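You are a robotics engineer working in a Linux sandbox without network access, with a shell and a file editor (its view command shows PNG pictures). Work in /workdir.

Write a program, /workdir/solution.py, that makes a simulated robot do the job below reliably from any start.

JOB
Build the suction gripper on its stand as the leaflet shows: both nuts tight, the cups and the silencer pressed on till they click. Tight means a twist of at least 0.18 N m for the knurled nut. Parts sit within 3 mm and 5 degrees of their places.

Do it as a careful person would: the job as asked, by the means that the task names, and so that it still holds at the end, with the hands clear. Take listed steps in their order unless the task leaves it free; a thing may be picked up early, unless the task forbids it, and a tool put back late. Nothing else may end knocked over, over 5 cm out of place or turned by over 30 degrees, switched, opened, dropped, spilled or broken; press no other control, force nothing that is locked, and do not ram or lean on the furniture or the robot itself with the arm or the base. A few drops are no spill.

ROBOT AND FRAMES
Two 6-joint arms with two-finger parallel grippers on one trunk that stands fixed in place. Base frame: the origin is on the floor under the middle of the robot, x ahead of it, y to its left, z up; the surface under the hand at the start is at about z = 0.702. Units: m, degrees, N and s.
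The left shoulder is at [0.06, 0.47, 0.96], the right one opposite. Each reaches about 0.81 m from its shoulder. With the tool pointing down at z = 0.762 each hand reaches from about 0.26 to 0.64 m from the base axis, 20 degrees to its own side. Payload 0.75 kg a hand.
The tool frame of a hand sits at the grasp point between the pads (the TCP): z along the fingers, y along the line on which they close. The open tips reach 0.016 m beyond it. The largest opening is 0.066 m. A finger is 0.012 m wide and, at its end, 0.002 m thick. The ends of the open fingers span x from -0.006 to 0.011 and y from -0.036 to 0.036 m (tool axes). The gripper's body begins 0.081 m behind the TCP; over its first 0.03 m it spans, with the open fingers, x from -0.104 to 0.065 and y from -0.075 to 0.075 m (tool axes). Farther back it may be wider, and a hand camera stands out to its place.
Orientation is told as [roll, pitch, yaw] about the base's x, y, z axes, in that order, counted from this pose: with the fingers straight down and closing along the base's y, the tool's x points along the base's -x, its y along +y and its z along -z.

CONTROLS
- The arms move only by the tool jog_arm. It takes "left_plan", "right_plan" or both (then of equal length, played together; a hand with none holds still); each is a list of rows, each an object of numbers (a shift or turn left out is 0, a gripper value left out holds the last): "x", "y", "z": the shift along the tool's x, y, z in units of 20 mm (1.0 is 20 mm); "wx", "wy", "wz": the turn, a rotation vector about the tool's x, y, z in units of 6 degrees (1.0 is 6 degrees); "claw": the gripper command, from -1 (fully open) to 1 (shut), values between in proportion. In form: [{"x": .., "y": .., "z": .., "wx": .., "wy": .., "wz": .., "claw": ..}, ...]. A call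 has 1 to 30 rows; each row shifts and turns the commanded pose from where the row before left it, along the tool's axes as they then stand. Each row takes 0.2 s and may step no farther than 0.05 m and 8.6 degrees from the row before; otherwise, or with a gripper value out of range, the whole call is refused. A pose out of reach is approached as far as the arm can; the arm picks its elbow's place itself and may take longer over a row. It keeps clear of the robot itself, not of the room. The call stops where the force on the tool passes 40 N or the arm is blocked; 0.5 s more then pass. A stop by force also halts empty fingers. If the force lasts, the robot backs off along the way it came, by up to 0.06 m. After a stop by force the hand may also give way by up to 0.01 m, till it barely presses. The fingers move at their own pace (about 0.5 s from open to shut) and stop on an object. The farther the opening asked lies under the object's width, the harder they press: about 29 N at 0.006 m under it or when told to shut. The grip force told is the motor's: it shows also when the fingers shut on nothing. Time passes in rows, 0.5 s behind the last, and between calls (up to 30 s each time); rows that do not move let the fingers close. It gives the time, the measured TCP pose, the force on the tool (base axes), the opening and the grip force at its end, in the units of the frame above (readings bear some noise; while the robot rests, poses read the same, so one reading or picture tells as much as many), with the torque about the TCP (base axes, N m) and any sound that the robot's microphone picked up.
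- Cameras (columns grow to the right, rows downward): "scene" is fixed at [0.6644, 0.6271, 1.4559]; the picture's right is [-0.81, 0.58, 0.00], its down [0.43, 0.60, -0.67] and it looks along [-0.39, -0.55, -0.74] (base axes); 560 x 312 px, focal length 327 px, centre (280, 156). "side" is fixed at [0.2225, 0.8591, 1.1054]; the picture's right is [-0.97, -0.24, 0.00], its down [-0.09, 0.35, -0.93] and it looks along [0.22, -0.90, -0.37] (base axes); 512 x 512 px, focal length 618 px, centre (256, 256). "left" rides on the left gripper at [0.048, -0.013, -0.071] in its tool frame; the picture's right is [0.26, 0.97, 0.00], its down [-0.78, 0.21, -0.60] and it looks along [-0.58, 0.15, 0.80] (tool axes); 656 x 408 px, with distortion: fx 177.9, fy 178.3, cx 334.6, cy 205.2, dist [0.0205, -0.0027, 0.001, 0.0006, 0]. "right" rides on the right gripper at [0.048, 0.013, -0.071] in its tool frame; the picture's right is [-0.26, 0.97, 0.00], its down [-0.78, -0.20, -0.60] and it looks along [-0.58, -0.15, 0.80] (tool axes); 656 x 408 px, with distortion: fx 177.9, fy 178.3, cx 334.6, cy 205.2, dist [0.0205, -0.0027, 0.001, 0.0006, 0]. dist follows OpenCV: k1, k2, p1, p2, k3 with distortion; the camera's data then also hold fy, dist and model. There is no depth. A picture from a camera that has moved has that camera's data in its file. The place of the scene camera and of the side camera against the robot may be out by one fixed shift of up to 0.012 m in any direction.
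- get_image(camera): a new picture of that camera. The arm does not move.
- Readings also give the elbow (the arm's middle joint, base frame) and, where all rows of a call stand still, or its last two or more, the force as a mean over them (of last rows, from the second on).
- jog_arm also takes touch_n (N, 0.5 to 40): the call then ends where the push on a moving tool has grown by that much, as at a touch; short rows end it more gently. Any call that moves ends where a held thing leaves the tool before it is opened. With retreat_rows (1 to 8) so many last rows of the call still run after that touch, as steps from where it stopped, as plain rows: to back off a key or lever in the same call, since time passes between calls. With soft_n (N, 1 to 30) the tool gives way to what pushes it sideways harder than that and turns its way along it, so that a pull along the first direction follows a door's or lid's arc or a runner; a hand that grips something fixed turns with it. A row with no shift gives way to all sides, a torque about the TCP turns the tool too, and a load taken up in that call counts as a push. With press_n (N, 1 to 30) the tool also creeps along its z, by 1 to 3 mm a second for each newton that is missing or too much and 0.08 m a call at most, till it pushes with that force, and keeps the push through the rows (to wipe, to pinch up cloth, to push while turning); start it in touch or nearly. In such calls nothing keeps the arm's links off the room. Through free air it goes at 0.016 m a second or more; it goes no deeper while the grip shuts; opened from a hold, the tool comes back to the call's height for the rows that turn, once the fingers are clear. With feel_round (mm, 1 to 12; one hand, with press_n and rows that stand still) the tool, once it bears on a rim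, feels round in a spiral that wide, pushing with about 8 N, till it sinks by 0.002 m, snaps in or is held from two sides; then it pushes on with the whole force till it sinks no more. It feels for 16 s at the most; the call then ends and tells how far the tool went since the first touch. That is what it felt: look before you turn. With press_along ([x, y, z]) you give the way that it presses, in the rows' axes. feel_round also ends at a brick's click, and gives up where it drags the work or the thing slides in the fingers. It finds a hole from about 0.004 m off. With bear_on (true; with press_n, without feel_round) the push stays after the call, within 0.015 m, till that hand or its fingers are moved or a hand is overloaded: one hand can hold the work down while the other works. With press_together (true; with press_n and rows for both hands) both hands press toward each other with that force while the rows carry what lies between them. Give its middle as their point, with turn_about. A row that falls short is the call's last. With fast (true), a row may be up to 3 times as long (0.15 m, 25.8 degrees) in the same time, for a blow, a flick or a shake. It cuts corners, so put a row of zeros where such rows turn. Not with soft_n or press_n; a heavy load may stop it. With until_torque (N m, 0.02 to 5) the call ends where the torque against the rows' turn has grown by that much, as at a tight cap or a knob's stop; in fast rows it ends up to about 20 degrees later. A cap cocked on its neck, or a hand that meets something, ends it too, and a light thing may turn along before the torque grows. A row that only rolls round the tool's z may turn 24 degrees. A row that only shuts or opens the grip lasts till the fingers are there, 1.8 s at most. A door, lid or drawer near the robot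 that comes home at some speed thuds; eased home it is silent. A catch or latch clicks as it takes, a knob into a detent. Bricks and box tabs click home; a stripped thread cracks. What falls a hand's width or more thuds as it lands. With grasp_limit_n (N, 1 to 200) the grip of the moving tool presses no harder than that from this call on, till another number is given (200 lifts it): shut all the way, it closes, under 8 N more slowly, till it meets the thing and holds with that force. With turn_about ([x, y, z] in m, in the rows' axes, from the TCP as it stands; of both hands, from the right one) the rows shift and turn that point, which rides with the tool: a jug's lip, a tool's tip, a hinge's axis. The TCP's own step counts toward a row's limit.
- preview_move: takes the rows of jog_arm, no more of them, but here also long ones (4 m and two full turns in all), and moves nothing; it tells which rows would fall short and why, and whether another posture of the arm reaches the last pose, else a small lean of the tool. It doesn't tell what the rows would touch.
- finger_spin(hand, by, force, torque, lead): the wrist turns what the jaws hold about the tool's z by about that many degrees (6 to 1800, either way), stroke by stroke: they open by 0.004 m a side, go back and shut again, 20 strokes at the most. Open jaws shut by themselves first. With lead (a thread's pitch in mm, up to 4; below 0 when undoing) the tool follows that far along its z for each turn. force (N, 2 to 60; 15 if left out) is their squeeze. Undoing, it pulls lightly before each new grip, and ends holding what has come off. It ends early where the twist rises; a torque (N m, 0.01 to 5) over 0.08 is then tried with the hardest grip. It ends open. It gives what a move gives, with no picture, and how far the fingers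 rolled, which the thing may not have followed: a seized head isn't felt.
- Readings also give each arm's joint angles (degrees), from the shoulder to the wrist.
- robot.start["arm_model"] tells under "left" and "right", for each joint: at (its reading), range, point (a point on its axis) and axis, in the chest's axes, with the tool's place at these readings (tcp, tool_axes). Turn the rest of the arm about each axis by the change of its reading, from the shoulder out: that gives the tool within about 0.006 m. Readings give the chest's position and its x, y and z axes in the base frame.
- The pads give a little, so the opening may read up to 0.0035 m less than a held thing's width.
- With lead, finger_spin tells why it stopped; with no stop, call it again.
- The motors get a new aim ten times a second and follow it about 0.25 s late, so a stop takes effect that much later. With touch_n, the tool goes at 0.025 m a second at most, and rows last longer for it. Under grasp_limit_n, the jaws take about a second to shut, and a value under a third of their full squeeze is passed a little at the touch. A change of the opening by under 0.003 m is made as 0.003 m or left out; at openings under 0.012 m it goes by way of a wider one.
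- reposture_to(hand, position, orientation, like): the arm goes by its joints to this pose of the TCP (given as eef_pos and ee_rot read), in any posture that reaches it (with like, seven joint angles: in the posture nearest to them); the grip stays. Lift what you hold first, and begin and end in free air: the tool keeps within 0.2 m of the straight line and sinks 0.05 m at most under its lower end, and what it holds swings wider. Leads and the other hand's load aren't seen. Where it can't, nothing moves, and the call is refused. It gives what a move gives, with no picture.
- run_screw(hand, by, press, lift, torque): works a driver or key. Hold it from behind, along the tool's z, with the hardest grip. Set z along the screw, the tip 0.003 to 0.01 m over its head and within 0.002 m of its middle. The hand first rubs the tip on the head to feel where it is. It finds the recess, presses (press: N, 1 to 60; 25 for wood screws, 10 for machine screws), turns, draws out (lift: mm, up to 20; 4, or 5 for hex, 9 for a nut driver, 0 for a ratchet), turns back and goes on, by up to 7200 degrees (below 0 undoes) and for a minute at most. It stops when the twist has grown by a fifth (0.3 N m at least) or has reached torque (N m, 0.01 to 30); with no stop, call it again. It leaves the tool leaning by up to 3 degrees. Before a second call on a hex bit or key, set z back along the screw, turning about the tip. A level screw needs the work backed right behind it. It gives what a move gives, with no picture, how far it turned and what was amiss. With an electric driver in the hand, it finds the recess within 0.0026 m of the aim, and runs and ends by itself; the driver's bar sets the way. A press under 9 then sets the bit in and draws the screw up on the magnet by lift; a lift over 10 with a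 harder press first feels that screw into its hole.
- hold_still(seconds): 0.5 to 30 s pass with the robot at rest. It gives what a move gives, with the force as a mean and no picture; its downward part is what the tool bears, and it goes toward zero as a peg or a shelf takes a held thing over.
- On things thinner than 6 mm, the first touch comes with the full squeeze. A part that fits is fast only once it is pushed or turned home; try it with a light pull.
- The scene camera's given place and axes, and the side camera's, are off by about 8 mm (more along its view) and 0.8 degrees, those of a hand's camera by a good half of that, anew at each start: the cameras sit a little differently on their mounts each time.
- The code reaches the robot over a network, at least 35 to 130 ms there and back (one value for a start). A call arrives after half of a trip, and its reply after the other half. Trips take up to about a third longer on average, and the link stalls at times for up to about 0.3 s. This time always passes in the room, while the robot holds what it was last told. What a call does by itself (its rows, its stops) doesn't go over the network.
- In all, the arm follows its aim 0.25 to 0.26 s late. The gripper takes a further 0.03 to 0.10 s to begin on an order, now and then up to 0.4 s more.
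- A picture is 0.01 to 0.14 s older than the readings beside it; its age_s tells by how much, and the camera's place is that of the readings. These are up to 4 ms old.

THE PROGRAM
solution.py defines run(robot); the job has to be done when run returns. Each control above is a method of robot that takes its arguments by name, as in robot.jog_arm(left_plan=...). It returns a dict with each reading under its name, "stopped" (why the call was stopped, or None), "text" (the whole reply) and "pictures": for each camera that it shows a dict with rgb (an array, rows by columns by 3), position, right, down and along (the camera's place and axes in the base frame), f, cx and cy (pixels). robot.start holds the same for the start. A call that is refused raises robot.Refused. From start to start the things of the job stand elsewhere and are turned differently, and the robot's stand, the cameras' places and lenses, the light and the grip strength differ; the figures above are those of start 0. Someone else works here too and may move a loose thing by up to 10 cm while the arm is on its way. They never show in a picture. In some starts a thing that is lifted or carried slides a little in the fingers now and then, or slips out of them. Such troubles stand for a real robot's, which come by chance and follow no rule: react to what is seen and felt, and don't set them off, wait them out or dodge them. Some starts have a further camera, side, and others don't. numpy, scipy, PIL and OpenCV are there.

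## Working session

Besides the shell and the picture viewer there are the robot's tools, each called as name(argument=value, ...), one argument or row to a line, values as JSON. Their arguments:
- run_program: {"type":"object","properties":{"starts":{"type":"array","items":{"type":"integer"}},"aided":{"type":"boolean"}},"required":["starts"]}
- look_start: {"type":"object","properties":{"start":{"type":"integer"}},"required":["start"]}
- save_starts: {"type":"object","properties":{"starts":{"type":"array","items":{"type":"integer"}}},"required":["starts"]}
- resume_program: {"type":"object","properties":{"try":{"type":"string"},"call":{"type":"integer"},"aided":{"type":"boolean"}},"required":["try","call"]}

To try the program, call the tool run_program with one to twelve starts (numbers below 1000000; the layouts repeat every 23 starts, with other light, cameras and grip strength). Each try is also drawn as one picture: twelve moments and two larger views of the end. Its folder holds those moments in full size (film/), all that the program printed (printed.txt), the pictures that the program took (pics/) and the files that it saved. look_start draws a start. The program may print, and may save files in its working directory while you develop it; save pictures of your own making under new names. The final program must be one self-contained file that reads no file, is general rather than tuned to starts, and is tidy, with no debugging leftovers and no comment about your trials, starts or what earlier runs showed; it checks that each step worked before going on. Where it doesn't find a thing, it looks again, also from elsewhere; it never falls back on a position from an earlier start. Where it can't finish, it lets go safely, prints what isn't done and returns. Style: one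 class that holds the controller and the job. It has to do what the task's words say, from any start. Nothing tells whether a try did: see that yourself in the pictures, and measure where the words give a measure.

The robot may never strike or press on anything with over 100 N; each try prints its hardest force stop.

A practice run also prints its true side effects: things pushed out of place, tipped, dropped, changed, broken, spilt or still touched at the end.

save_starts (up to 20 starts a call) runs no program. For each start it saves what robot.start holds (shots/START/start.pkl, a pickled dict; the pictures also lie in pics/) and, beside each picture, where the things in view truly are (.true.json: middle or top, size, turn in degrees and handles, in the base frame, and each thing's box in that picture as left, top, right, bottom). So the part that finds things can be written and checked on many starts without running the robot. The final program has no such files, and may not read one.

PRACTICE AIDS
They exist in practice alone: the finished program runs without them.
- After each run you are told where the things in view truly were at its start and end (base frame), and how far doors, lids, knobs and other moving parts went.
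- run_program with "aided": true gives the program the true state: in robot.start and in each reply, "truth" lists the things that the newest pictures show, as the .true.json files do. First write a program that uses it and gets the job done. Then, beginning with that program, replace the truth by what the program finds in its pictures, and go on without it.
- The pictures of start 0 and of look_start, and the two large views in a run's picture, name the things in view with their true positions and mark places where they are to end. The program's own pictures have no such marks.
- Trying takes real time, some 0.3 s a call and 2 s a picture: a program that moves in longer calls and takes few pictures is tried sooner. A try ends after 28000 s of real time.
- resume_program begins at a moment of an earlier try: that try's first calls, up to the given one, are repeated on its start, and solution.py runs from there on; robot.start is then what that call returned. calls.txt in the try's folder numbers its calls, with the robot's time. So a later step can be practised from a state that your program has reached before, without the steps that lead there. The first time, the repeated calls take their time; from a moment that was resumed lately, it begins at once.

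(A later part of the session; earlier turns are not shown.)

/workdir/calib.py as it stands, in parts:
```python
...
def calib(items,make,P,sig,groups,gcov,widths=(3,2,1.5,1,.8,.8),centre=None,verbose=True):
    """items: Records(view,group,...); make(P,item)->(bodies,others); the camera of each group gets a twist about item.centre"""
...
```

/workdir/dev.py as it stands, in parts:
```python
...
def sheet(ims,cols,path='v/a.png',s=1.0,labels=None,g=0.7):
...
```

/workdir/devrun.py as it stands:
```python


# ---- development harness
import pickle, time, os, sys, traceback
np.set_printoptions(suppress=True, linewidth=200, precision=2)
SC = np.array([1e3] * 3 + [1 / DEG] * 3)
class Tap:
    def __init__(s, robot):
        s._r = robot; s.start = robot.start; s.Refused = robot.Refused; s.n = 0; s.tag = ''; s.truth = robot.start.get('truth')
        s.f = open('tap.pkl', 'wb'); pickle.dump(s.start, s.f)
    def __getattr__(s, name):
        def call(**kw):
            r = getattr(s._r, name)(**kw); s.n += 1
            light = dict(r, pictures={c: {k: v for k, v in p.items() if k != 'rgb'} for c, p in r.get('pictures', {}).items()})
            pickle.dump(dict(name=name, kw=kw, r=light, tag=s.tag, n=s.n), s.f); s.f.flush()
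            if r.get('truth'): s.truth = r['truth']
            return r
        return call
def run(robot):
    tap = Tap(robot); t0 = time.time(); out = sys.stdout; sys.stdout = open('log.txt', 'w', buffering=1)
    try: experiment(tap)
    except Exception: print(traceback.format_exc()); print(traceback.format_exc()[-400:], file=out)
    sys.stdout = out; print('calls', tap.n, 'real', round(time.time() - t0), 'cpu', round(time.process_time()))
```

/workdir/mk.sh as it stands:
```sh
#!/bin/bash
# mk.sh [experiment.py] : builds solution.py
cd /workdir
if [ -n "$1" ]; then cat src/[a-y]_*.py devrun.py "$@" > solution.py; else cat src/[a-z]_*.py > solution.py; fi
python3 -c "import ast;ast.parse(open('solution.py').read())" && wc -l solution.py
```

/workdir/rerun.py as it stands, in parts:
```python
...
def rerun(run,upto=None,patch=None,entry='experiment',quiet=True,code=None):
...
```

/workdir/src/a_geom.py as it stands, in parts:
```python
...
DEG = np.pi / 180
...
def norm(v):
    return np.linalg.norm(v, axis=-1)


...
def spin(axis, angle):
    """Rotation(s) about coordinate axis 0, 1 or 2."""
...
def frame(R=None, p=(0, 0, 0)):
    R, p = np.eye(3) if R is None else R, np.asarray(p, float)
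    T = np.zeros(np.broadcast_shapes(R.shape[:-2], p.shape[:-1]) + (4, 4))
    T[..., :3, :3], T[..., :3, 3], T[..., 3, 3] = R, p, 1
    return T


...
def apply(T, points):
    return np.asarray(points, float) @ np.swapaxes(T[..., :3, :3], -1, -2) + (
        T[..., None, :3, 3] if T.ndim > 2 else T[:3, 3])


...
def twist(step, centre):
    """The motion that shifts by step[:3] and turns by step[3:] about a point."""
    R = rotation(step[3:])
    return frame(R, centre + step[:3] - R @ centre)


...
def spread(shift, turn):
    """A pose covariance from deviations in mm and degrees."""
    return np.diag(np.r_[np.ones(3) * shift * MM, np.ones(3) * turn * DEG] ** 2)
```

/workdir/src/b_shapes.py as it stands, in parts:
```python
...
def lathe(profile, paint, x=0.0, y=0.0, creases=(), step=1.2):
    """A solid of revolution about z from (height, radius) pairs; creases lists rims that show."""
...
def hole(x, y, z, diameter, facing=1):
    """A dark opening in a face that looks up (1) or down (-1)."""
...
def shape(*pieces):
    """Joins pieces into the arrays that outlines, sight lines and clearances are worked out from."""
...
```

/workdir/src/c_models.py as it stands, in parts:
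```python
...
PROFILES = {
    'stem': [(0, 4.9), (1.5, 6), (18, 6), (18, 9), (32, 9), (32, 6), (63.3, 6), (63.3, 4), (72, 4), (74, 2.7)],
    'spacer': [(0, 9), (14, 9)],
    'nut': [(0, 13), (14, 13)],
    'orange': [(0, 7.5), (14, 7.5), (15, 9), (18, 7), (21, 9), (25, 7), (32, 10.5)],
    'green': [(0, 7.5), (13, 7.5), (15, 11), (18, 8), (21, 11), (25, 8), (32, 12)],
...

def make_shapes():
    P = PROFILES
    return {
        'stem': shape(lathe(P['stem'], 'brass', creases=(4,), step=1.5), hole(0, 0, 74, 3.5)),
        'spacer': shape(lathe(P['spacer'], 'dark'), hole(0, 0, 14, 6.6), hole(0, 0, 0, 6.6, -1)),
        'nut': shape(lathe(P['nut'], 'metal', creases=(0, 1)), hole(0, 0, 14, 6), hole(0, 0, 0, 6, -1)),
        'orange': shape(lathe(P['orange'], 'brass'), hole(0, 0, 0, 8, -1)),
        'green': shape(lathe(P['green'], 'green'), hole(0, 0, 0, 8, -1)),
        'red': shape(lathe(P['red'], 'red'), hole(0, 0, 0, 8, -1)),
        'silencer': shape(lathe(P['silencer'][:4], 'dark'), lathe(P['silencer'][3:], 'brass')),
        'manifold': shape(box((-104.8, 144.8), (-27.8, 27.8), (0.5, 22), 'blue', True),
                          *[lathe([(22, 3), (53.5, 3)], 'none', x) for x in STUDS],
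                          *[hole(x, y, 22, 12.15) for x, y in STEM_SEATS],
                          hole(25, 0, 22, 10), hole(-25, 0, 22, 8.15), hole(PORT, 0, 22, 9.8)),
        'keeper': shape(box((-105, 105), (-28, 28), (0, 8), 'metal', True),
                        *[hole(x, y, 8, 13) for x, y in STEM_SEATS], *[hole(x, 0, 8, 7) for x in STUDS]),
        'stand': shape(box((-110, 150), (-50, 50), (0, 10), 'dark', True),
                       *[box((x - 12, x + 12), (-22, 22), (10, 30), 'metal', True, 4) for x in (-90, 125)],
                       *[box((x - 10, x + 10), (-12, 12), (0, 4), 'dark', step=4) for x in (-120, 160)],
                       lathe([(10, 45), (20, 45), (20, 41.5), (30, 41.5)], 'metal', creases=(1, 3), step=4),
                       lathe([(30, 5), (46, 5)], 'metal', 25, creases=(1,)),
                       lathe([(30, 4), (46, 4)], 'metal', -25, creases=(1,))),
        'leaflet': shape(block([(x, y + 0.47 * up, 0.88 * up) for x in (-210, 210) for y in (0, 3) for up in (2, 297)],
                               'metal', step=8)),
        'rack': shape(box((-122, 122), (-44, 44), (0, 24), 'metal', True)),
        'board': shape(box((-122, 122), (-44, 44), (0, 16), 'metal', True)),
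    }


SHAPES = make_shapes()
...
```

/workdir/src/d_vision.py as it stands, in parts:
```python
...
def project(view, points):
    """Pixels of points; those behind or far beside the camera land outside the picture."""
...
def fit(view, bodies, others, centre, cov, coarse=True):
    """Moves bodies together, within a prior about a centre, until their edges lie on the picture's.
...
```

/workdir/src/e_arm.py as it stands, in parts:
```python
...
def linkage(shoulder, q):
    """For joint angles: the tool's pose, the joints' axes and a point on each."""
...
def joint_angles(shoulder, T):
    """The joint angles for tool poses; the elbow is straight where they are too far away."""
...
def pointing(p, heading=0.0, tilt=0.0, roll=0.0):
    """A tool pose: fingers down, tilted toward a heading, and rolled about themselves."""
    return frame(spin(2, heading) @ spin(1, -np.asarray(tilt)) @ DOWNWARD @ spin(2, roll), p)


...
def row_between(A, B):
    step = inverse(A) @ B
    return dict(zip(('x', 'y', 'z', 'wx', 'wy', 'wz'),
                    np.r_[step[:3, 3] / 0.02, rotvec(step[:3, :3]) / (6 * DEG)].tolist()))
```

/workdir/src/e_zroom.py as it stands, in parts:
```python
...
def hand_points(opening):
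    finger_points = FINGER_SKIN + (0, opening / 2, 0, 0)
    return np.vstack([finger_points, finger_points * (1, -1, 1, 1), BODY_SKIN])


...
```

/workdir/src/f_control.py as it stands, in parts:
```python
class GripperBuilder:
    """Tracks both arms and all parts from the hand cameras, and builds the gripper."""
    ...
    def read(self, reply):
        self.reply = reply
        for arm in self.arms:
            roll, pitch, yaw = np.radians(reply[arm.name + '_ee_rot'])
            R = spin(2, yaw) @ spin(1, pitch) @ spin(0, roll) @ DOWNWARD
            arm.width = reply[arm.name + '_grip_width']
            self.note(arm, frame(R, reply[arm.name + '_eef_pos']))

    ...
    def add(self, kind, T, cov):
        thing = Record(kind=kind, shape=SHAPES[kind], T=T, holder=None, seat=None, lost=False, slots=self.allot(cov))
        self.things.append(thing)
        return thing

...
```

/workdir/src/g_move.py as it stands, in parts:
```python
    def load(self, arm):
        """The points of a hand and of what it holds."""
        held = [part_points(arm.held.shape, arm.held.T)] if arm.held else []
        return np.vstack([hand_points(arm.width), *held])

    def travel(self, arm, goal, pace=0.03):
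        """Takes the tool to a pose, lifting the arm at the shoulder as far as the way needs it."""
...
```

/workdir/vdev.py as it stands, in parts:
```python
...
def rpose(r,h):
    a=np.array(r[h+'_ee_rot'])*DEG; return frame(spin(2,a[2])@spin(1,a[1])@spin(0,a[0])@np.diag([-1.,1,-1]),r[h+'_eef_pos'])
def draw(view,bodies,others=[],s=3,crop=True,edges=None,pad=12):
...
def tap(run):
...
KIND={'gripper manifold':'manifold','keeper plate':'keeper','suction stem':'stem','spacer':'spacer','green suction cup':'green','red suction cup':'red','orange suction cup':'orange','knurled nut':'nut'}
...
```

View /workdir/start0/pics/000_scene.png

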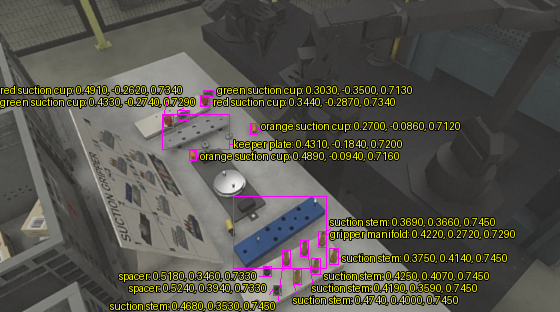

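```bash
cd /workdir; cat > t17.py <<'E'
from vdev import *
for run in ('011_start9','011_start10'):
    st,L=tap(run); sh=np.add(st['chest position'],st['arm_model']['right']['point'][1])
    for l in L:
        t=l['r'].get('text','')
        if 'meet' in t:
            T=rpose(l['r'],'right'); P=apply(T,hand_points(.066)[:,:3]); q=joint_angles(sh,T); lk=linkage(sh,q)
            i=P[:,0].argmin(); print(run,l['n'],'minx',P[i]*1e3,'tool',hand_points(.066)[i,:3]*1e3,'wrist',lk.points[3]*1e3,'q',q/DEG)
E
python3 t17.py | head -40
cat > e10.py <<'E'
def experiment(robot):
    b=GripperBuilder(robot); L,R=b.arms; out=[]
    b.travel(R,pointing((0.40,-0.25,0.93)))
    r=robot.preview_move(right_plan=[dict(x=1)]*2); print(r)
    for y in (-.45,-.35,-.25,-.15,-.05,.05):
        for z in (.715,.76,.82):
            for head,tilt,roll in ((0,0,0),(0,0,90),(0,0,-90),(0,0,160),(0,35,0),(180,30,180)):
                Ts=[R.reading,pointing((.42,y,z+.1),head*DEG,tilt*DEG,roll*DEG/2)]+[pointing((x,y,z),head*DEG,tilt*DEG,roll*DEG) for x in np.arange(.40,.135,-.01)]
                try: r=robot.preview_move(right_plan=[row_between(A,B) for A,B in zip(Ts,Ts[1:])])['text']
                except Exception as e: r=str(e)
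                out.append((y,z,head,tilt,roll,r)); print(out[-1])
    pickle.dump(out,open('out.pkl','wb'))
E
./mk.sh x_common.py e10.py
```

```text
011_start9 32 minx [ 139.46 -248.4   854.26] tool [ 65.  75. -81.] wrist [ 252.92 -292.22  949.9 ] q [ 42.66  17.78 139.88  38.65  24.9  -30.61]
011_start9 34 minx [ 169.86 -133.93  849.09] tool [  65.  -75. -111.] wrist [ 247.54 -152.6   955.56] q [ 59.42  27.65 116.27 -15.81  55.1  154.39]
011_start9 36 minx [ 169.86 -133.83  848.99] tool [  65.  -75. -111.] wrist [ 247.54 -152.5   955.46] q [ 59.43  27.68 116.25 -15.81  55.09 154.4 ]
011_start9 83 minx [170.56  27.23 818.59] tool [ 65. -75. -81.] wrist [255.32  21.78 947.92] q [ 68.34  51.26  69.47  -7.52  80.16 152.84]
011_start9 85 minx [169.45  27.01 817.16] tool [ 65. -75. -81.] wrist [253.95  22.18 946.68] q [ 68.49  51.37  69.51  -7.69  80.15 152.95]
011_start10 30 minx [ 140.19 -251.72  848.09] tool [ 65.  75. -81.] wrist [ 246.54 -294.36  952.06] q [ 43.29  16.79 141.16  19.55  24.77  -4.27]
011_start10 32 minx [ 140.13 -251.58  848.09] tool [ 65.  75. -81.] wrist [ 246.41 -294.39  952.06] q [ 43.31  16.78 141.19  19.58  24.74  -4.18]
011_start10 34 minx [ 140.03 -251.68  847.99] tool [ 65.  75. -81.] wrist [ 246.31 -294.49  951.96] q [ 43.31  16.79 141.22  19.61  24.71  -4.22]
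011_start10 52 minx [ 161.1  -442.38  829.64] tool [ 65.  75. -81.] wrist [ 261.39 -438.52  947.4 ] q [   8.91   13.58  151.84   50.53   25.61 -114.02]
011_start10 58 minx [ 157.2  -262.75  821.94] tool [ 65.  75. -81.] wrist [ 256.33 -265.67  940.7 ] q [ 46.16  21.69 135.31  62.22  20.72 -87.  ]
011_start10 60 minx [ 147.88 -234.22  838.16] tool [ 65.  75. -81.] wrist [ 259.28 -252.14  944.03] q [ 47.56  22.09 132.79  54.8   24.07 -65.58]
011_start10 62 minx [ 147.82 -233.99  838.01] tool [ 65.  75. -81.] wrist [ 259.1  -252.27  943.94] q [ 47.57  22.09 132.84  55.13  23.97 -65.83]
011_start10 94 minx [ 129.66 -131.93  881.86] tool [  40.   40. -210.] wrist [ 167.44 -171.59  899.36] q [ 70.21  32.71 126.8  -87.81  37.43 150.34]
1012 solution.py
```

run_program(
  starts=[9],
  aided=true,
)

```text
start 9: the program ran to its end; ended at 18 s after 110 calls; force stops 0; side effects: none; picture: runs/013_start9/film.png
truly, at the start (base frame, m): gripper manifold middle [0.282, 0.158, 0.729], turned 96.0 degrees; keeper plate middle [0.386, -0.174, 0.72], turned 0.0 degrees; suction stem middle [0.267, 0.397, 0.745], turned -90.0 degrees; suction stem middle [0.266, 0.349, 0.745], turned -90.0 degrees; suction stem middle [0.317, 0.397, 0.745], turned -90.0 degrees; suction stem middle [0.316, 0.349, 0.745], turned -90.0 degrees; suction stem middle [0.367, 0.397, 0.745], turned -90.0 degrees; suction stem middle [0.366, 0.349, 0.745], turned -90.0 degrees; spacer middle [0.417, 0.397, 0.733], turned -90.0 degrees; spacer middle [0.416, 0.349, 0.733], turned -90.0 degrees; green suction cup middle [0.253, -0.255, 0.713], turned -89.0 degrees; green suction cup middle [0.335, -0.038, 0.713], turned 165.0 degrees; red suction cup middle [0.453, -0.108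, 0.718], turned 16.0 degrees; red suction cup middle [0.364, -0.327, 0.734], turned -89.0 degrees; orange suction cup middle [0.391, -0.215, 0.712], turned -105.0 degrees; orange suction cup middle [0.414, -0.326, 0.734], turned -89.0 degrees
truly, at the end (base frame, m): gripper manifold middle [0.282, 0.158, 0.729], turned 96.0 degrees; keeper plate middle [0.386, -0.174, 0.72], turned 0.0 degrees; suction stem middle [0.267, 0.397, 0.745], turned -90.0 degrees; suction stem middle [0.266, 0.349, 0.745], turned -90.0 degrees; suction stem middle [0.317, 0.397, 0.745], turned -90.0 degrees; suction stem middle [0.316, 0.349, 0.745], turned -90.0 degrees; suction stem middle [0.367, 0.397, 0.745], turned -90.0 degrees; suction stem middle [0.366, 0.349, 0.745], turned -90.0 degrees; spacer middle [0.417, 0.397, 0.733], turned -90.0 degrees; spacer middle [0.416, 0.349, 0.733], turned -90.0 degrees; green suction cup middle [0.253, -0.255, 0.713], turned -89.0 degrees; green suction cup middle [0.335, -0.038, 0.713], turned 165.0 degrees; red suction cup middle [0.453, -0.108, 0.718], turned 16.0 degrees; red suction cup middle [0.364, -0.327, 0.734], turned -89.0 degrees; orange suction cup middle [0.391, -0.215, 0.712], turned -105.0 degrees; orange suction cup middle [0.414, -0.326, 0.734], turned -89.0 degrees
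calls 110 real 59 cpu 1
```

```bash
cd /workdir; head -c 1500 runs/013_start9/log.txt; echo; sed -n 20,24p runs/013_start9/log.txt | cut -c1-900
```

```text
{'stopped': None, 'text': 'every row is in reach', 'every row is in reach': '', 'truth': [{'name': 'gripper manifold', 'centre': [0.282, 0.158, 0.729], 'size': [0.25, 0.056, 0.054], 'yaw': 96.0, 'tilt': 0, 'foot_top_z': [0.702, 0.755]}, {'name': 'keeper plate', 'centre': [0.386, -0.174, 0.72], 'size': [0.21, 0.056, 0.008], 'yaw': 0.0, 'tilt': 0, 'foot_top_z': [0.716, 0.724]}, {'name': 'suction stem', 'centre': [0.267, 0.397, 0.745], 'size': [0.018, 0.018, 0.074], 'yaw': -90.0, 'tilt': 0, 'foot_top_z': [0.708, 0.782]}, {'name': 'suction stem', 'centre': [0.266, 0.349, 0.745], 'size': [0.018, 0.018, 0.074], 'yaw': -90.0, 'tilt': 0, 'foot_top_z': [0.708, 0.782]}, {'name': 'suction stem', 'centre': [0.317, 0.397, 0.745], 'size': [0.018, 0.018, 0.074], 'yaw': -90.0, 'tilt': 0, 'foot_top_z': [0.708, 0.782]}, {'name': 'suction stem', 'centre': [0.316, 0.349, 0.745], 'size': [0.018, 0.018, 0.074], 'yaw': -90.0, 'tilt': 0, 'foot_top_z': [0.708, 0.782]}, {'name': 'suction stem', 'centre': [0.367, 0.397, 0.745], 'size': [0.018, 0.018, 0.074], 'yaw': -90.0, 'tilt': 0, 'foot_top_z': [0.708, 0.782]}, {'name': 'suction stem', 'centre': [0.366, 0.349, 0.745], 'size': [0.018, 0.018, 0.074], 'yaw': -90.0, 'tilt': 0, 'foot_top_z': [0.708, 0.782]}, {'name': 'spacer', 'centre': [0.417, 0.397, 0.733], 'size': [0.018, 0.018, 0.014], 'yaw': -90.0, 'tilt': 0, 'foot_top_z': [0.726, 0.74]}, {'name': 'spacer', 'centre': [0.416, 0.349, 0.733], 'size': [0.018, 0.018, 0.014], 'yaw': -90.0, 'tilt': 0, 'foot
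(-0.35, 0.715, 0, 0, 0, "right hand would fall short: row 19, 20, 21, 22, 23, 24, 25, 26, 27, 28 (row 19: the arm would meet the robot's body; short by 0.007 m and 0.0 degrees; no clear posture reaches the last pose from here)")
(-0.35, 0.715, 0, 0, 90, "right hand would fall short: row 18, 19, 20, 21, 22, 23, 24, 25, 26, 27, 28 (row 18: the arm would meet the robot's body; short by 0.009 m and 0.0 degrees; no clear posture reaches the last pose from here)")
(-0.35, 0.715, 0, 0, -90, "right hand would fall short: row 18, 19, 20, 21, 22, 23, 24, 25, 26, 27, 28 (row 18: the arm would meet the robot's body; short by 0.009 m and 0.0 degrees; no clear posture reaches the last pose from here)")
(-0.35, 0.715, 0, 0, 160, 'right hand would fall short: row 8, 9, 10, 11, 12, 13, 14, 15, 16, 17, 18, 19, 20, 21, 22, 23, 24, 25, 26, 27, 28 (row 8: joint 6 at its end (1 is at the shoulder); short by 0.011 m and 1.0 degrees; no clear posture reaches the last pose from here)')
(-0.35, 0.715, 0, 35, 0, 'right hand would fall short: row 5, 6, 7, 8, 9, 10, 11, 12, 13, 14, 15, 16, 17, 18, 19, 20, 21, 22, 23, 24, 25, 26, 27, 28 (row 5: joint 6 at its end (1 is at the shoulder); short by 0.01 m and 0.0 degrees; no clear posture reaches the last pose from here)')
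```

```bash
cd /workdir; cat > t17.py <<'E'
from vdev import *
import re
out=pickle.load(open('runs/013_start9/out.pkl','rb')); sh=np.array([.06,-.47,.96]); X=np.arange(.40,.135,-.01)
rows={}
for y,z,head,tilt,roll,r in out:
    m=re.search(r"\(row (\d+): ([^;]*); short by ([\d.]+)",r)
    if not m: s='free'
    elif 'body' in m[2]:
        x=X[int(m[1])-3]+float(m[3]); T=pointing((x,y,z),head*DEG,tilt*DEG,roll*DEG); P=apply(T,hand_points(.066)[:,:3]); i=P[:,0].argmin()
        s='%3.0f(%3.0f)'%(x*1e3,P[i,0]*1e3)
    else: s=m[2][:7]
    rows.setdefault((head,tilt,roll,z),[]).append(s.ljust(9))
for k in sorted(rows): print(k,*rows[k])
E
python3 t17.py
```

```text
(0, 0, -90, 0.715) 257(182)  259(184)  259(184)  259(184)  260(185)  joint 2  
(0, 0, -90, 0.76) 257(182)  256(181)  244(169)  245(170)  245(170)  joint 2  
(0, 0, -90, 0.82) 240(165)  230(155)  230(155)  229(154)  229(154)  the arm  
(0, 0, 0, 0.715) the arm   247(175)  248(176)  249(177)  249(177)  joint 2  
(0, 0, 0, 0.76) 241(169)  240(168)  239(167)  212(140)  213(141)  joint 2  
(0, 0, 0, 0.82) 224(152)  197(125)  197(125)  197(125)  197(125)  the arm  
(0, 0, 90, 0.715) 257(182)  259(184)  259(184)  259(184)  260(185)  joint 2  
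(0, 0, 90, 0.76) 259(184)  257(182)  244(169)  244(169)  245(170)  joint 2  
(0, 0, 90, 0.82) 240(165)  230(155)  230(155)  229(154)  229(154)  the arm  
(0, 0, 160, 0.715) 295(172)  joint 6   joint 6   joint 6   joint 6   joint 2  
(0, 0, 160, 0.76) 285(162)  joint 6   joint 6   joint 6   joint 6   the arm  
(0, 0, 160, 0.82) 250(127)  joint 6   joint 6   joint 6   joint 6   the arm  
(0, 35, 0, 0.715) the arm   joint 6   309(156)  310(157)  309(156)  303(150) 
(0, 35, 0, 0.76) the arm   joint 6   283(130)  284(131)  284(131)  285(132) 
(0, 35, 0, 0.82) the arm   234( 81)  213( 60)  211( 58)  209( 56)  206( 53) 
(180, 30, 180, 0.715) 199(170)  199(170)  199(170)  200(171)  joint 2   joint 2  
(180, 30, 180, 0.76) 192(163)  192(163)  193(164)  194(165)  joint 2   the arm  
(180, 30, 180, 0.82) 200(171)  200(171)  200(171)  201(172)  the arm   the arm  
```

```bash
cd /workdir; cat e8.py | head -40; cat > t18.py <<'E'
from rerun import *
out=[]
for run in ('011_start9','011_start10'):
    box=rerun(run); b=box.b
    import collections
    print(run,collections.Counter((s.tag,s.kind) for s in box.seen))
E
python3 t18.py
```

```text
TURNS=np.arange(24)*15*DEG
def tip(b,t): return b.where(t)[:3,3]
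def err(b,t,goal): return difference(goal(),b.where(t))*SC
def steer(b,arm,t,goal,off):
    b.follow(arm,[b.correction(arm,shifted(goal(),off)@inverse(t.T),tip(b,t))],.008)
def attempt(b,arm,t,goal,refs,entry,off,circle):
    t0=b.reply['time_s']; off=np.r_[off,0]*MM
    b.line(arm,shifted(goal(),off+UP*(entry+.009))@inverse(t.T),.008); look(b,arm,'h9',[t,*refs]); print('   e9',err(b,t,goal)+np.r_[off*1e3,0,0,0])
    steer(b,arm,t,goal,off+UP*(entry+.004)); look(b,arm,'h4',[t,*refs]); print('   e4',err(b,t,goal)+np.r_[off*1e3,0,0,0])
    for k in range(3):
        steer(b,arm,t,goal,off+UP*(entry+.002-k*.0003)); e=err(b,t,goal)+np.r_[off*1e3,0,0,0]; print('   e2',e)
        if norm(e[:2])<.5: break
    q=b.correction(arm,shifted(goal(),off+UP*(entry-.001))@inverse(t.T),tip(b,t))
    F=[(0,0,-1.5),(0,0,-3)]+[(circle*np.cos(a),circle*np.sin(a),-3) for a in np.arange(8 if circle else 0)*np.pi/4]+[(0,0,-3)]*2
    b.push(arm,q,tip(b,t),F); e=err(b,t,goal); state(b,arm,'landed'); look(b,arm,'land',[t,*refs])
    print('ATTEMPT off',off[:2]*1e3,'circle',circle,'sunk %.1f'%(entry*1e3+e[2]),'err',e,err(b,t,goal),'%.1fs'%(b.reply['time_s']-t0))
    b.line(arm,shifted(b.tool(arm),UP*.02),.008,False)
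def closeups(b,pts):
    for p,name in pts:
        p=np.array(p); arm=b.arms[int(p[1]<.1)]; other=b.arms[arm is b.arms[0]]
        if abs(b.tool(other)[1,3])<.4: park(b,other)
        n=0
        for heads,tilt in(((0,.5,-.5),0),((1.5,1.2,1.8,.8),25),((-1.5,-1.2,-1.8,-.8),25),((0,.5,-.5),40)):
            for h in heads:
                T=pointing(p,h,tilt*DEG)@frame(None,(0,0,-.05))
                if leeway(b.joints(arm,T))>.03 and clearance(T[None],hand_points(.066),b.bodies())[0]>.008:
                    b.travel(arm,T); look(b,arm,name); break
def experiment(robot):
    n=int(os.getcwd().split('start')[1].split('_')[0]); b=GripperBuilder(robot); stand=bearings(b); L,R=b.arms
    m=of(b,'manifold')[0]
    if n in(9,10):
        pts=[(t['centre'],KIND[t['name']]) for t in robot.start['truth'] if 'cup' in t['name']]
        k=of(b,'keeper')[0]; pts+=[(apply(k.T,(x,y,0)),'feet') for x,y in((.07,.03),(-.07,-.03))][:2*(n==10)]
        pts+={9:[((.26,-.083,.709),'nut'),((.535,.462,.711),'silencer')],10:[((.332,-.181,.709),'nut'),((.398,-.255,.715),'nut'),((.628,.245,.711),'silencer')]}[n]
        return closeups(b,pts)
    b.travel(L,within(b,L,m.T[:3,3]+(0,0,.18))); look(b,L,'man',[m])
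    stems=of(b,'stem'); b.travel(L,within(b,L,stems[2].T[:3,3]+(0,-.05,.19))); look(b,L,'stems',stems+of(b,'spacer'))
    if n in(1,32,4):
        t=stems[0]; G=grasps(.052,np.array({1:[30,40,20],32:[10,20,0],4:[20,30]}[n]),(3,0,8)); P=lambda:m.T@frame(None,(0,.017,.004)); entry=.018
    else:
011_start9 Counter({('stand', 'stand'): 8, ('green', 'stand'): 8, ('green', 'manifold'): 8, ('green', 'keeper'): 8, ('red', 'stand'): 8, ('red', 'manifold'): 8, ('red', 'keeper'): 8, ('orange', 'stand'): 8, ('orange', 'manifold'): 8, ('orange', 'keeper'): 8, ('nut', 'stand'): 4, ('nut', 'manifold'): 4, ('nut', 'keeper'): 4, ('silencer', 'stand'): 4, ('silencer', 'manifold'): 4, ('silencer', 'keeper'): 4, ('', 'stand'): 1})
011_start10 Counter({('stand', 'stand'): 8, ('orange', 'stand'): 8, ('orange', 'manifold'): 8, ('orange', 'keeper'): 8, ('nut', 'stand'): 8, ('nut', 'manifold'): 8, ('nut', 'keeper'): 8, ('green', 'stand'): 7, ('green', 'manifold'): 7, ('green', 'keeper'): 7, ('red', 'stand'): 7, ('red', 'manifold'): 7, ('red', 'keeper'): 7, ('feet', 'stand'): 7, ('feet', 'manifold'): 7, ('feet', 'keeper'): 7, ('silencer', 'stand'): 3, ('silencer', 'manifold'): 3, ('silencer', 'keeper'): 3, ('', 'stand'): 1})
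```

```bash
cd /workdir; cat > t18.py <<'E'
from rerun import *
D=[]
for run in ('011_start9','011_start10'):
    box=rerun(run); st=box.robot.start
    pts=[(t['centre'],KIND[t['name']],t) for t in st['truth'] if 'cup' in t['name']]
    pts+={'011_start9':[((.26,-.083,.709),'nut',None),((.535,.462,.711),'silencer',None)],'011_start10':[((.332,-.181,.709),'nut',None),((.398,-.255,.715),'nut',None),((.628,.245,.711),'silencer',None)]}[run]
    S={s.n:s for s in box.seen if s.tag in('green','red','orange','nut','silencer','feet')}
    G={}
    for s in S.values():
        v=s.view; v.arm=None; p=apply(s.tool,(0,0,.05))
        c=[i for i,x in enumerate(pts) if x[1]==s.tag]
        i=min(c,key=lambda i:norm(p-pts[i][0])) if c else -1
        G.setdefault(i,[]).append(Record(view=v,others=s.others+[(s.kind,s.T)],n=s.n))
    for i,L in G.items(): D.append(Record(run=run,kind=pts[i][1] if i>=0 else 'feet',p=np.array(pts[i][0]),t=pts[i][2],L=L)); print(run,D[-1].kind,len(L),pts[i][2])
pickle.dump(D,open('/tmp/D3.pkl','wb'))
ims=[]
for d in D:
    if d.kind=='feet': continue
    for it in d.L[:3]:
        u=project(it.view,d.p).astype(int); im=np.pad(np.clip(it.view.rgb*190,0,255).astype(np.uint8),((60,60),(60,60),(0,0)))
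        ims.append(im[u[1]+60-45:u[1]+60+45,u[0]+60-45:u[0]+60+45])
sheet(ims,9,s=1.9,g=.9)
E
python3 t18.py
```

```text
011_start9 green 4 {'name': 'green suction cup', 'centre': [0.253, -0.255, 0.713], 'size': [0.024, 0.024, 0.032], 'yaw': -89.0, 'tilt': 87, 'foot_top_z': [0.699, 0.727]}
011_start9 green 4 {'name': 'green suction cup', 'centre': [0.335, -0.038, 0.713], 'size': [0.024, 0.024, 0.032], 'yaw': 165.0, 'tilt': 87, 'foot_top_z': [0.695, 0.731]}
011_start9 red 4 {'name': 'red suction cup', 'centre': [0.453, -0.108, 0.718], 'size': [0.03, 0.03, 0.032], 'yaw': 16.0, 'tilt': 0, 'foot_top_z': [0.702, 0.734]}
011_start9 red 4 {'name': 'red suction cup', 'centre': [0.364, -0.327, 0.734], 'size': [0.03, 0.03, 0.032], 'yaw': -89.0, 'tilt': 0, 'foot_top_z': [0.718, 0.75]}
011_start9 orange 4 {'name': 'orange suction cup', 'centre': [0.391, -0.215, 0.712], 'size': [0.021, 0.021, 0.032], 'yaw': -105.0, 'tilt': 87, 'foot_top_z': [0.696, 0.727]}
011_start9 orange 4 {'name': 'orange suction cup', 'centre': [0.414, -0.326, 0.734], 'size': [0.021, 0.021, 0.032], 'yaw': -89.0, 'tilt': 0, 'foot_top_z': [0.718, 0.75]}
011_start9 nut 4 None
011_start9 silencer 4 None
011_start10 green 4 {'name': 'green suction cup', 'centre': [0.252, -0.274, 0.713], 'size': [0.024, 0.024, 0.032], 'yaw': 163.0, 'tilt': 87, 'foot_top_z': [0.697, 0.73]}
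011_start10 green 3 {'name': 'green suction cup', 'centre': [0.304, -0.454, 0.72], 'size': [0.024, 0.024, 0.032], 'yaw': -180.0, 'tilt': 117, 'foot_top_z': [0.702, 0.738]}
011_start10 red 4 {'name': 'red suction cup', 'centre': [0.469, -0.148, 0.728], 'size': [0.03, 0.03, 0.032], 'yaw': -92.0, 'tilt': 0, 'foot_top_z': [0.712, 0.744]}
011_start10 red 3 {'name': 'red suction cup', 'centre': [0.268, -0.358, 0.718], 'size': [0.03, 0.03, 0.032], 'yaw': 33.0, 'tilt': 0, 'foot_top_z': [0.702, 0.734]}
011_start10 orange 4 {'name': 'orange suction cup', 'centre': [0.266, -0.189, 0.712], 'size': [0.021, 0.021, 0.032], 'yaw': 165.0, 'tilt': 87, 'foot_top_z': [0.698, 0.725]}
011_start10 orange 4 {'name': 'orange suction cup', 'centre': [0.427, -0.164, 0.722], 'size': [0.021, 0.021, 0.032], 'yaw': -19.0, 'tilt': 87, 'foot_top_z': [0.708, 0.735]}
011_start10 feet 7 None
011_start10 nut 4 None
011_start10 nut 4 None
011_start10 silencer 3 None
```

View /workdir/v/a.png

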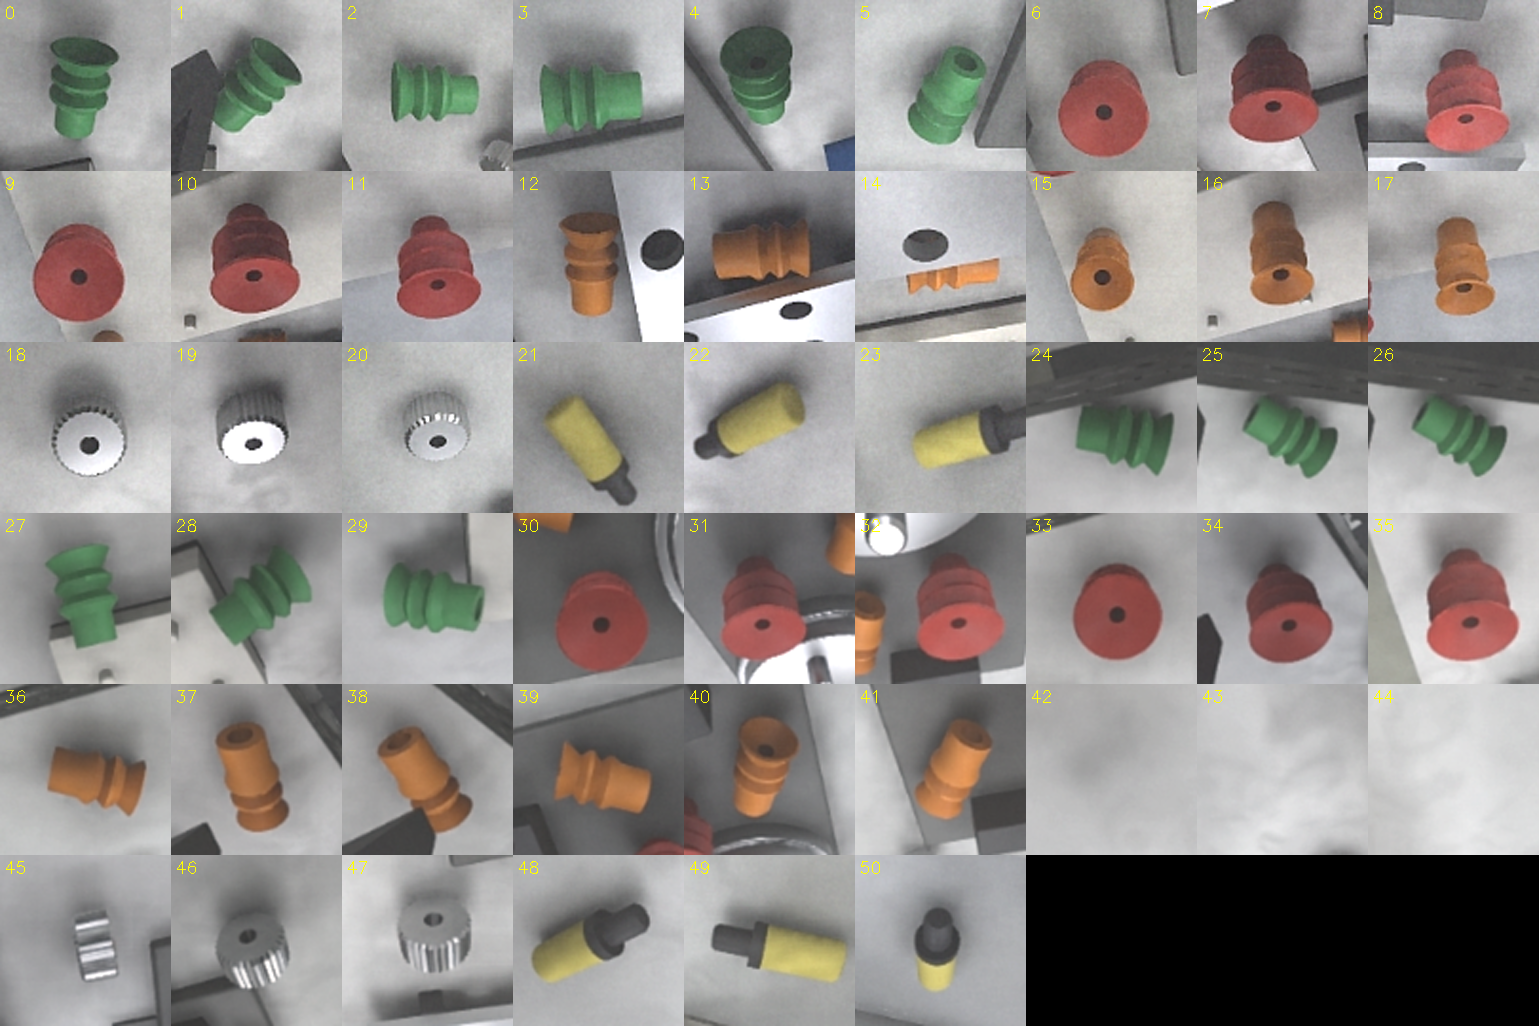

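```bash
cd /workdir; python3 - <<'E'
import re
s=open('src/c_models.py').read()
a=s.index("    'orange': [(0, 7.5)"); b=s.index("}\n\n\ndef make_shapes")
s=s[:a]+"""    'orange': [(0, 7.5), (12, 7.5), (14.5, 9.3), (18, 6.5), (21.5, 9.3), (25, 6.5), (32, 10.5)],
    'green': [(0, 7.5), (11, 7.5), (14, 10.5), (17.5, 7.5), (21, 10.5), (25, 7.5), (32, 12)],
    'red': [(0, 7.5), (10, 7.5), (14, 13), (17.5, 9), (21, 13), (25, 9), (32, 15)],
    'silencer': [(0, 4.8), (12, 4.8), (12, 8.5), (17, 8.5), (17, 8), (45, 8)],
"""+s[b:]
s=s.replace("lathe(P['silencer'][3:], 'brass')","lathe(P['silencer'][4:], 'brass')")
open('src/c_models.py','w').write(s)
E
cat >> src/d_zfind.py <<'E'


def fit_views(views, s, T, cov, others):
    """Fits a shape to views one after the other; gives its pose and how well all of them then show it."""
    slop, rest = spread(0.8, 0.5), cov
    for coarse in (True, False):
        finds = []
        for view in views:
            centre = apply(T, s.centre)
            finds.append(fit(view, [(s, T)], others, centre, rest + slop, coarse))
            gain = rest @ np.linalg.inv(rest + slop)
            T = twist(gain @ finds[-1].step, centre) @ T
            rest = rest - gain @ (rest + slop - finds[-1].cov) @ gain.T
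        rest = np.linalg.inv(np.linalg.inv(cov) + np.linalg.inv(rest + spread(0.7, 3)))
    total = sum(len(found.edges.points) for found in finds if found.edges)
    return Record(T=T, score=sum(found.count for found in finds) / (total + 15), finds=finds)


def directions(tilts, count):
    return [spin(2, 2 * np.pi * k / count) @ spin(1, tilt * DEG) for tilt in tilts for k in range(count if tilt % 180 else 1)]


def identify(views, kind, point, others):
    """The pose near a point in which views show a small part best, out of all the ways it may lie."""
    s = SHAPES[kind]
    turns = directions((0, 90), 12)[:7] + directions((40,), 6) if kind in ('nut', 'spacer') else (
        directions((0, 180, 90), 12) + directions((50, 130), 7))
    finds = [Record(T=frame(R, point - R @ s.centre)) for R in turns]
    for keep, some, cov in ((6, views[:1], spread(4, 13)), (2, views[:3], spread(3, 10)), (1, views, spread(1.5, 5))):
        finds = sorted((fit_views(some, s, found.T, cov, others) for found in finds), key=lambda found: -found.score)[:keep]
    return finds[0]
E
cat > t19.py <<'E'
from vdev import *
D=pickle.load(open('/tmp/D3.pkl','rb')); ims=[]
for d in D:
    if d.kind=='feet': continue
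    t0=time.time(); V=[it.view for it in d.L]; O=[(SHAPES[k],T) for k,T in d.L[0].others if k in('stand','keeper','manifold')]
    f=identify(V,d.kind,d.p,O); d.T=f.T; d.O=O
    print(d.kind,'%.2f'%f.score,[round(x.share,2) for x in f.finds],(apply(f.T,SHAPES[d.kind].centre)-d.p)*1e3,'tilt %.0f'%(np.arccos(f.T[2,2])/DEG),d.t and d.t['tilt'],'%.1fs'%(time.time()-t0))
pickle.dump(D,open('/tmp/D3.pkl','wb'))
E
python3 t19.py
```

```text
green 0.87 [np.float64(0.92), np.float64(0.81), np.float64(0.88), np.float64(0.96)] [ 1.45 -3.26  0.04] tilt 88 87 0.8s
green 0.85 [np.float64(0.95), np.float64(0.92), np.float64(0.84), np.float64(0.81)] [ 3.3  -3.79  0.05] tilt 86 87 1.2s
red 0.73 [np.float64(0.99), np.float64(0.65), np.float64(0.82), np.float64(0.64)] [ 3.7  -4.76 -0.56] tilt 1 0 1.1s
red 0.82 [np.float64(0.97), np.float64(0.79), np.float64(0.9), np.float64(0.79)] [ 1.51 -3.64 -1.07] tilt 2 0 0.8s
orange 0.90 [np.float64(0.92), np.float64(0.9), np.float64(1.0), np.float64(0.99)] [ 2.56 -4.32 -0.54] tilt 88 87 0.9s
orange 0.94 [np.float64(0.99), np.float64(0.99), np.float64(0.95), np.float64(0.95)] [ 1.51 -4.66 -1.32] tilt 0 0 0.9s
nut 0.77 [np.float64(0.92), np.float64(0.6), np.float64(0.83), np.float64(0.86)] [ 3.18 -2.91 -4.49] tilt 7 None 0.5s
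silencer 0.89 [np.float64(0.88), np.float64(0.93), np.float64(0.93), np.float64(0.91)] [11.08  2.01  2.07] tilt 90 None 1.1s
green 0.76 [np.float64(0.78), np.float64(0.78), np.float64(0.82), np.float64(0.77)] [ 6.6   3.54 -8.76] tilt 82 87 0.9s
green 0.82 [np.float64(0.94), np.float64(0.79), np.float64(0.82)] [ 1.14 -0.27 -0.61] tilt 117 117 0.9s
red 0.81 [np.float64(1.0), np.float64(0.83), np.float64(0.85), np.float64(0.77)] [ 4.47 -1.4  -0.82] tilt 2 0 1.2s
red 0.82 [np.float64(1.0), np.float64(0.78), np.float64(0.88)] [ 2.57  0.92 -0.89] tilt 2 0 0.8s
orange 0.90 [np.float64(0.94), np.float64(0.94), np.float64(0.91), np.float64(0.92)] [ 4.23  1.98 -2.14] tilt 87 87 0.9s
orange 0.86 [np.float64(1.0), np.float64(0.95), np.float64(0.92), np.float64(0.72)] [ 4.2  -0.26  0.12] tilt 87 87 1.2s
nut 0.18 [np.float64(0.14), np.float64(0.27), np.float64(0.16), np.float64(0.17)] [-10.    -1.03   0.33] tilt 40 None 0.7s
nut 0.82 [np.float64(0.78), np.float64(0.84), np.float64(0.91), np.float64(0.93)] [ 2.78  1.97 -0.98] tilt 97 None 0.7s
silencer 0.90 [np.float64(0.89), np.float64(0.93), np.float64(0.99)] [ 4.07 -1.26  1.13] tilt 90 None 1.0s
```

```bash
cd /workdir; cat > t20.py <<'E'
from calib import *
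import functools
D=pickle.load(open('/tmp/D3.pkl','rb')); ims=[]
def cached(f):
    g=functools.lru_cache(100)(lambda t:f(Record(**dict(t)))); return lambda P:g(tuple(P.items()))
def go(kind,mk,P,sig):
    items=[]
    for d in D:
        if d.kind==kind and norm(apply(d.T,SHAPES[kind].centre)-d.p)<.0115+.002*(kind=='silencer') and not(kind=='nut' and d.T[0,3]>.3 and d.T[0,3]<.34):
            for it in d.L: items.append(Record(view=it.view,T0=it.view.T.copy(),centre=apply(d.T,SHAPES[kind].centre),group=len(items),d=d))
    m=cached(mk); g=np.zeros((len(items),6))
    calib(items,lambda P,it:([(m(P),it.d.T)],it.d.O),P,sig,g,spread(1.2,2),widths=(2,2,1.5,1.5,1,.8,.8),verbose=False)
    print(kind,{k:round(float(v),1) for k,v in P.items()},[round(float(i.e.found.mean()),2) for i in items])
    ims.extend(draw(i.view,None,s=300,edges=i.e,pad=6) for i in items[1::3][:2])
for kind,paint in(('green','green'),('red','red'),('orange','brass')):
    p=PROFILES[kind]; P=dict(r0=7.4,rn=7.5,z1=p[1][0],z2=p[2][0],r2=p[2][1],z3=p[3][0],r3=p[3][1],z4=p[4][0],r4=p[4][1],z5=p[5][0],r5=p[5][1],z6=31,r6=p[6][1],z7=32,d=8)
    go(kind,lambda p:shape(lathe([(0,p.r0),(p.z1,p.rn),(p.z2,p.r2),(p.z3,p.r3),(p.z4,p.r4),(p.z5,p.r5),(min(p.z6,p.z7-.2),p.r6),(p.z7,p.r6)],paint),hole(0,0,0,p.d,-1)),P,{k:1 for k in P})
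P=dict(r0=4,r1=4.8,z1=12,r2=8.5,z2=17,r3=8,z3=43,z4=45,r4=7)
go('silencer',lambda p:shape(lathe([(0,p.r0),(1.5,p.r1),(p.z1,p.r1),(p.z1,p.r2),(p.z2,p.r2)],'dark'),lathe([(p.z2,p.r3),(p.z3,p.r3),(p.z4,p.r4)],'brass')),P,{k:1.5 for k in P})
P=dict(r=13,h=14,d=6)
go('nut',lambda p:shape(lathe([(0,p.r),(p.h,p.r)],'metal',creases=(0,1)),hole(0,0,p.h,p.d),hole(0,0,0,p.d,-1)),P,{k:1.5 for k in P})
sheet(ims,5,g=1)
E
python3 t20.py
```

```text
sd {'r0': 0.05, 'rn': 0.06, 'z1': 0.18, 'z2': 0.11, 'r2': 0.05, 'z3': 0.15, 'r3': 0.11, 'z4': 0.12, 'r4': 0.05, 'z5': 0.16, 'r5': 0.09, 'z6': 0.21, 'r6': 0.08, 'z7': 0.12, 'd': 0.24}
green {'r0': 7.7, 'rn': 8.0, 'z1': 10.6, 'z2': 14.4, 'r2': 11.0, 'z3': 18.7, 'r3': 8.1, 'z4': 22.0, 'r4': 11.0, 'z5': 26.5, 'r5': 8.1, 'z6': 31.9, 'r6': 11.7, 'z7': 32.2, 'd': 8.4} [0.95, 0.87, 0.93, 0.98, 0.98, 0.91, 0.94, 0.92, 1.0, 0.95, 0.97]
sd {'r0': 0.09, 'rn': 0.17, 'z1': 0.37, 'z2': 0.16, 'r2': 0.04, 'z3': 1.0, 'r3': 1.0, 'z4': 0.19, 'r4': 0.05, 'z5': 0.88, 'r5': 0.53, 'z6': 1.0, 'r6': 0.05, 'z7': 0.15, 'd': 1.0}
red {'r0': 7.6, 'rn': 8.9, 'z1': 9.2, 'z2': 14.8, 'r2': 13.9, 'z3': 17.5, 'r3': 9.0, 'z4': 22.5, 'r4': 14.0, 'z5': 26.5, 'r5': 11.7, 'z6': 31.0, 'r6': 14.9, 'z7': 32.4, 'd': 8.0} [1.0, 0.78, 0.98, 0.82, 0.98, 0.95, 0.98, 0.93, 1.0, 0.97, 0.98, 0.97, 1.0, 0.79, 0.95]
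sd {'r0': 0.04, 'rn': 0.05, 'z1': 0.28, 'z2': 0.1, 'r2': 0.04, 'z3': 0.17, 'r3': 0.13, 'z4': 0.11, 'r4': 0.04, 'z5': 0.17, 'r5': 0.09, 'z6': 0.19, 'r6': 0.05, 'z7': 0.1, 'd': 0.15}
orange {'r0': 7.8, 'rn': 8.1, 'z1': 10.6, 'z2': 15.4, 'r2': 9.7, 'z3': 18.8, 'r3': 6.9, 'z4': 22.4, 'r4': 9.7, 'z5': 26.8, 'r5': 7.0, 'z6': 32.2, 'r6': 10.3, 'z7': 32.5, 'd': 8.3} [1.0, 0.77, 1.0, 0.99, 0.99, 0.97, 1.0, 1.0, 1.0, 1.0, 0.98, 0.98, 1.0, 1.0, 0.94, 0.76]
sd {'r0': 0.18, 'r1': 0.04, 'z1': 0.13, 'r2': 0.05, 'z2': 0.13, 'r3': 0.04, 'z3': 0.64, 'z4': 0.21, 'r4': 0.09}
silencer {'r0': 3.9, 'r1': 4.9, 'z1': 14.1, 'r2': 8.4, 'z2': 18.1, 'r3': 8.2, 'z3': 43.0, 'z4': 47.4, 'r4': 7.6} [0.96, 0.93, 0.98, 0.91, 0.93, 1.0, 0.97]
sd {'r': 0.05, 'h': 0.09, 'd': 0.14}
nut {'r': 12.6, 'h': 13.3, 'd': 6.4} [0.89, 0.56, 0.82, 0.84, 0.88, 0.85, 0.9, 0.88]
```

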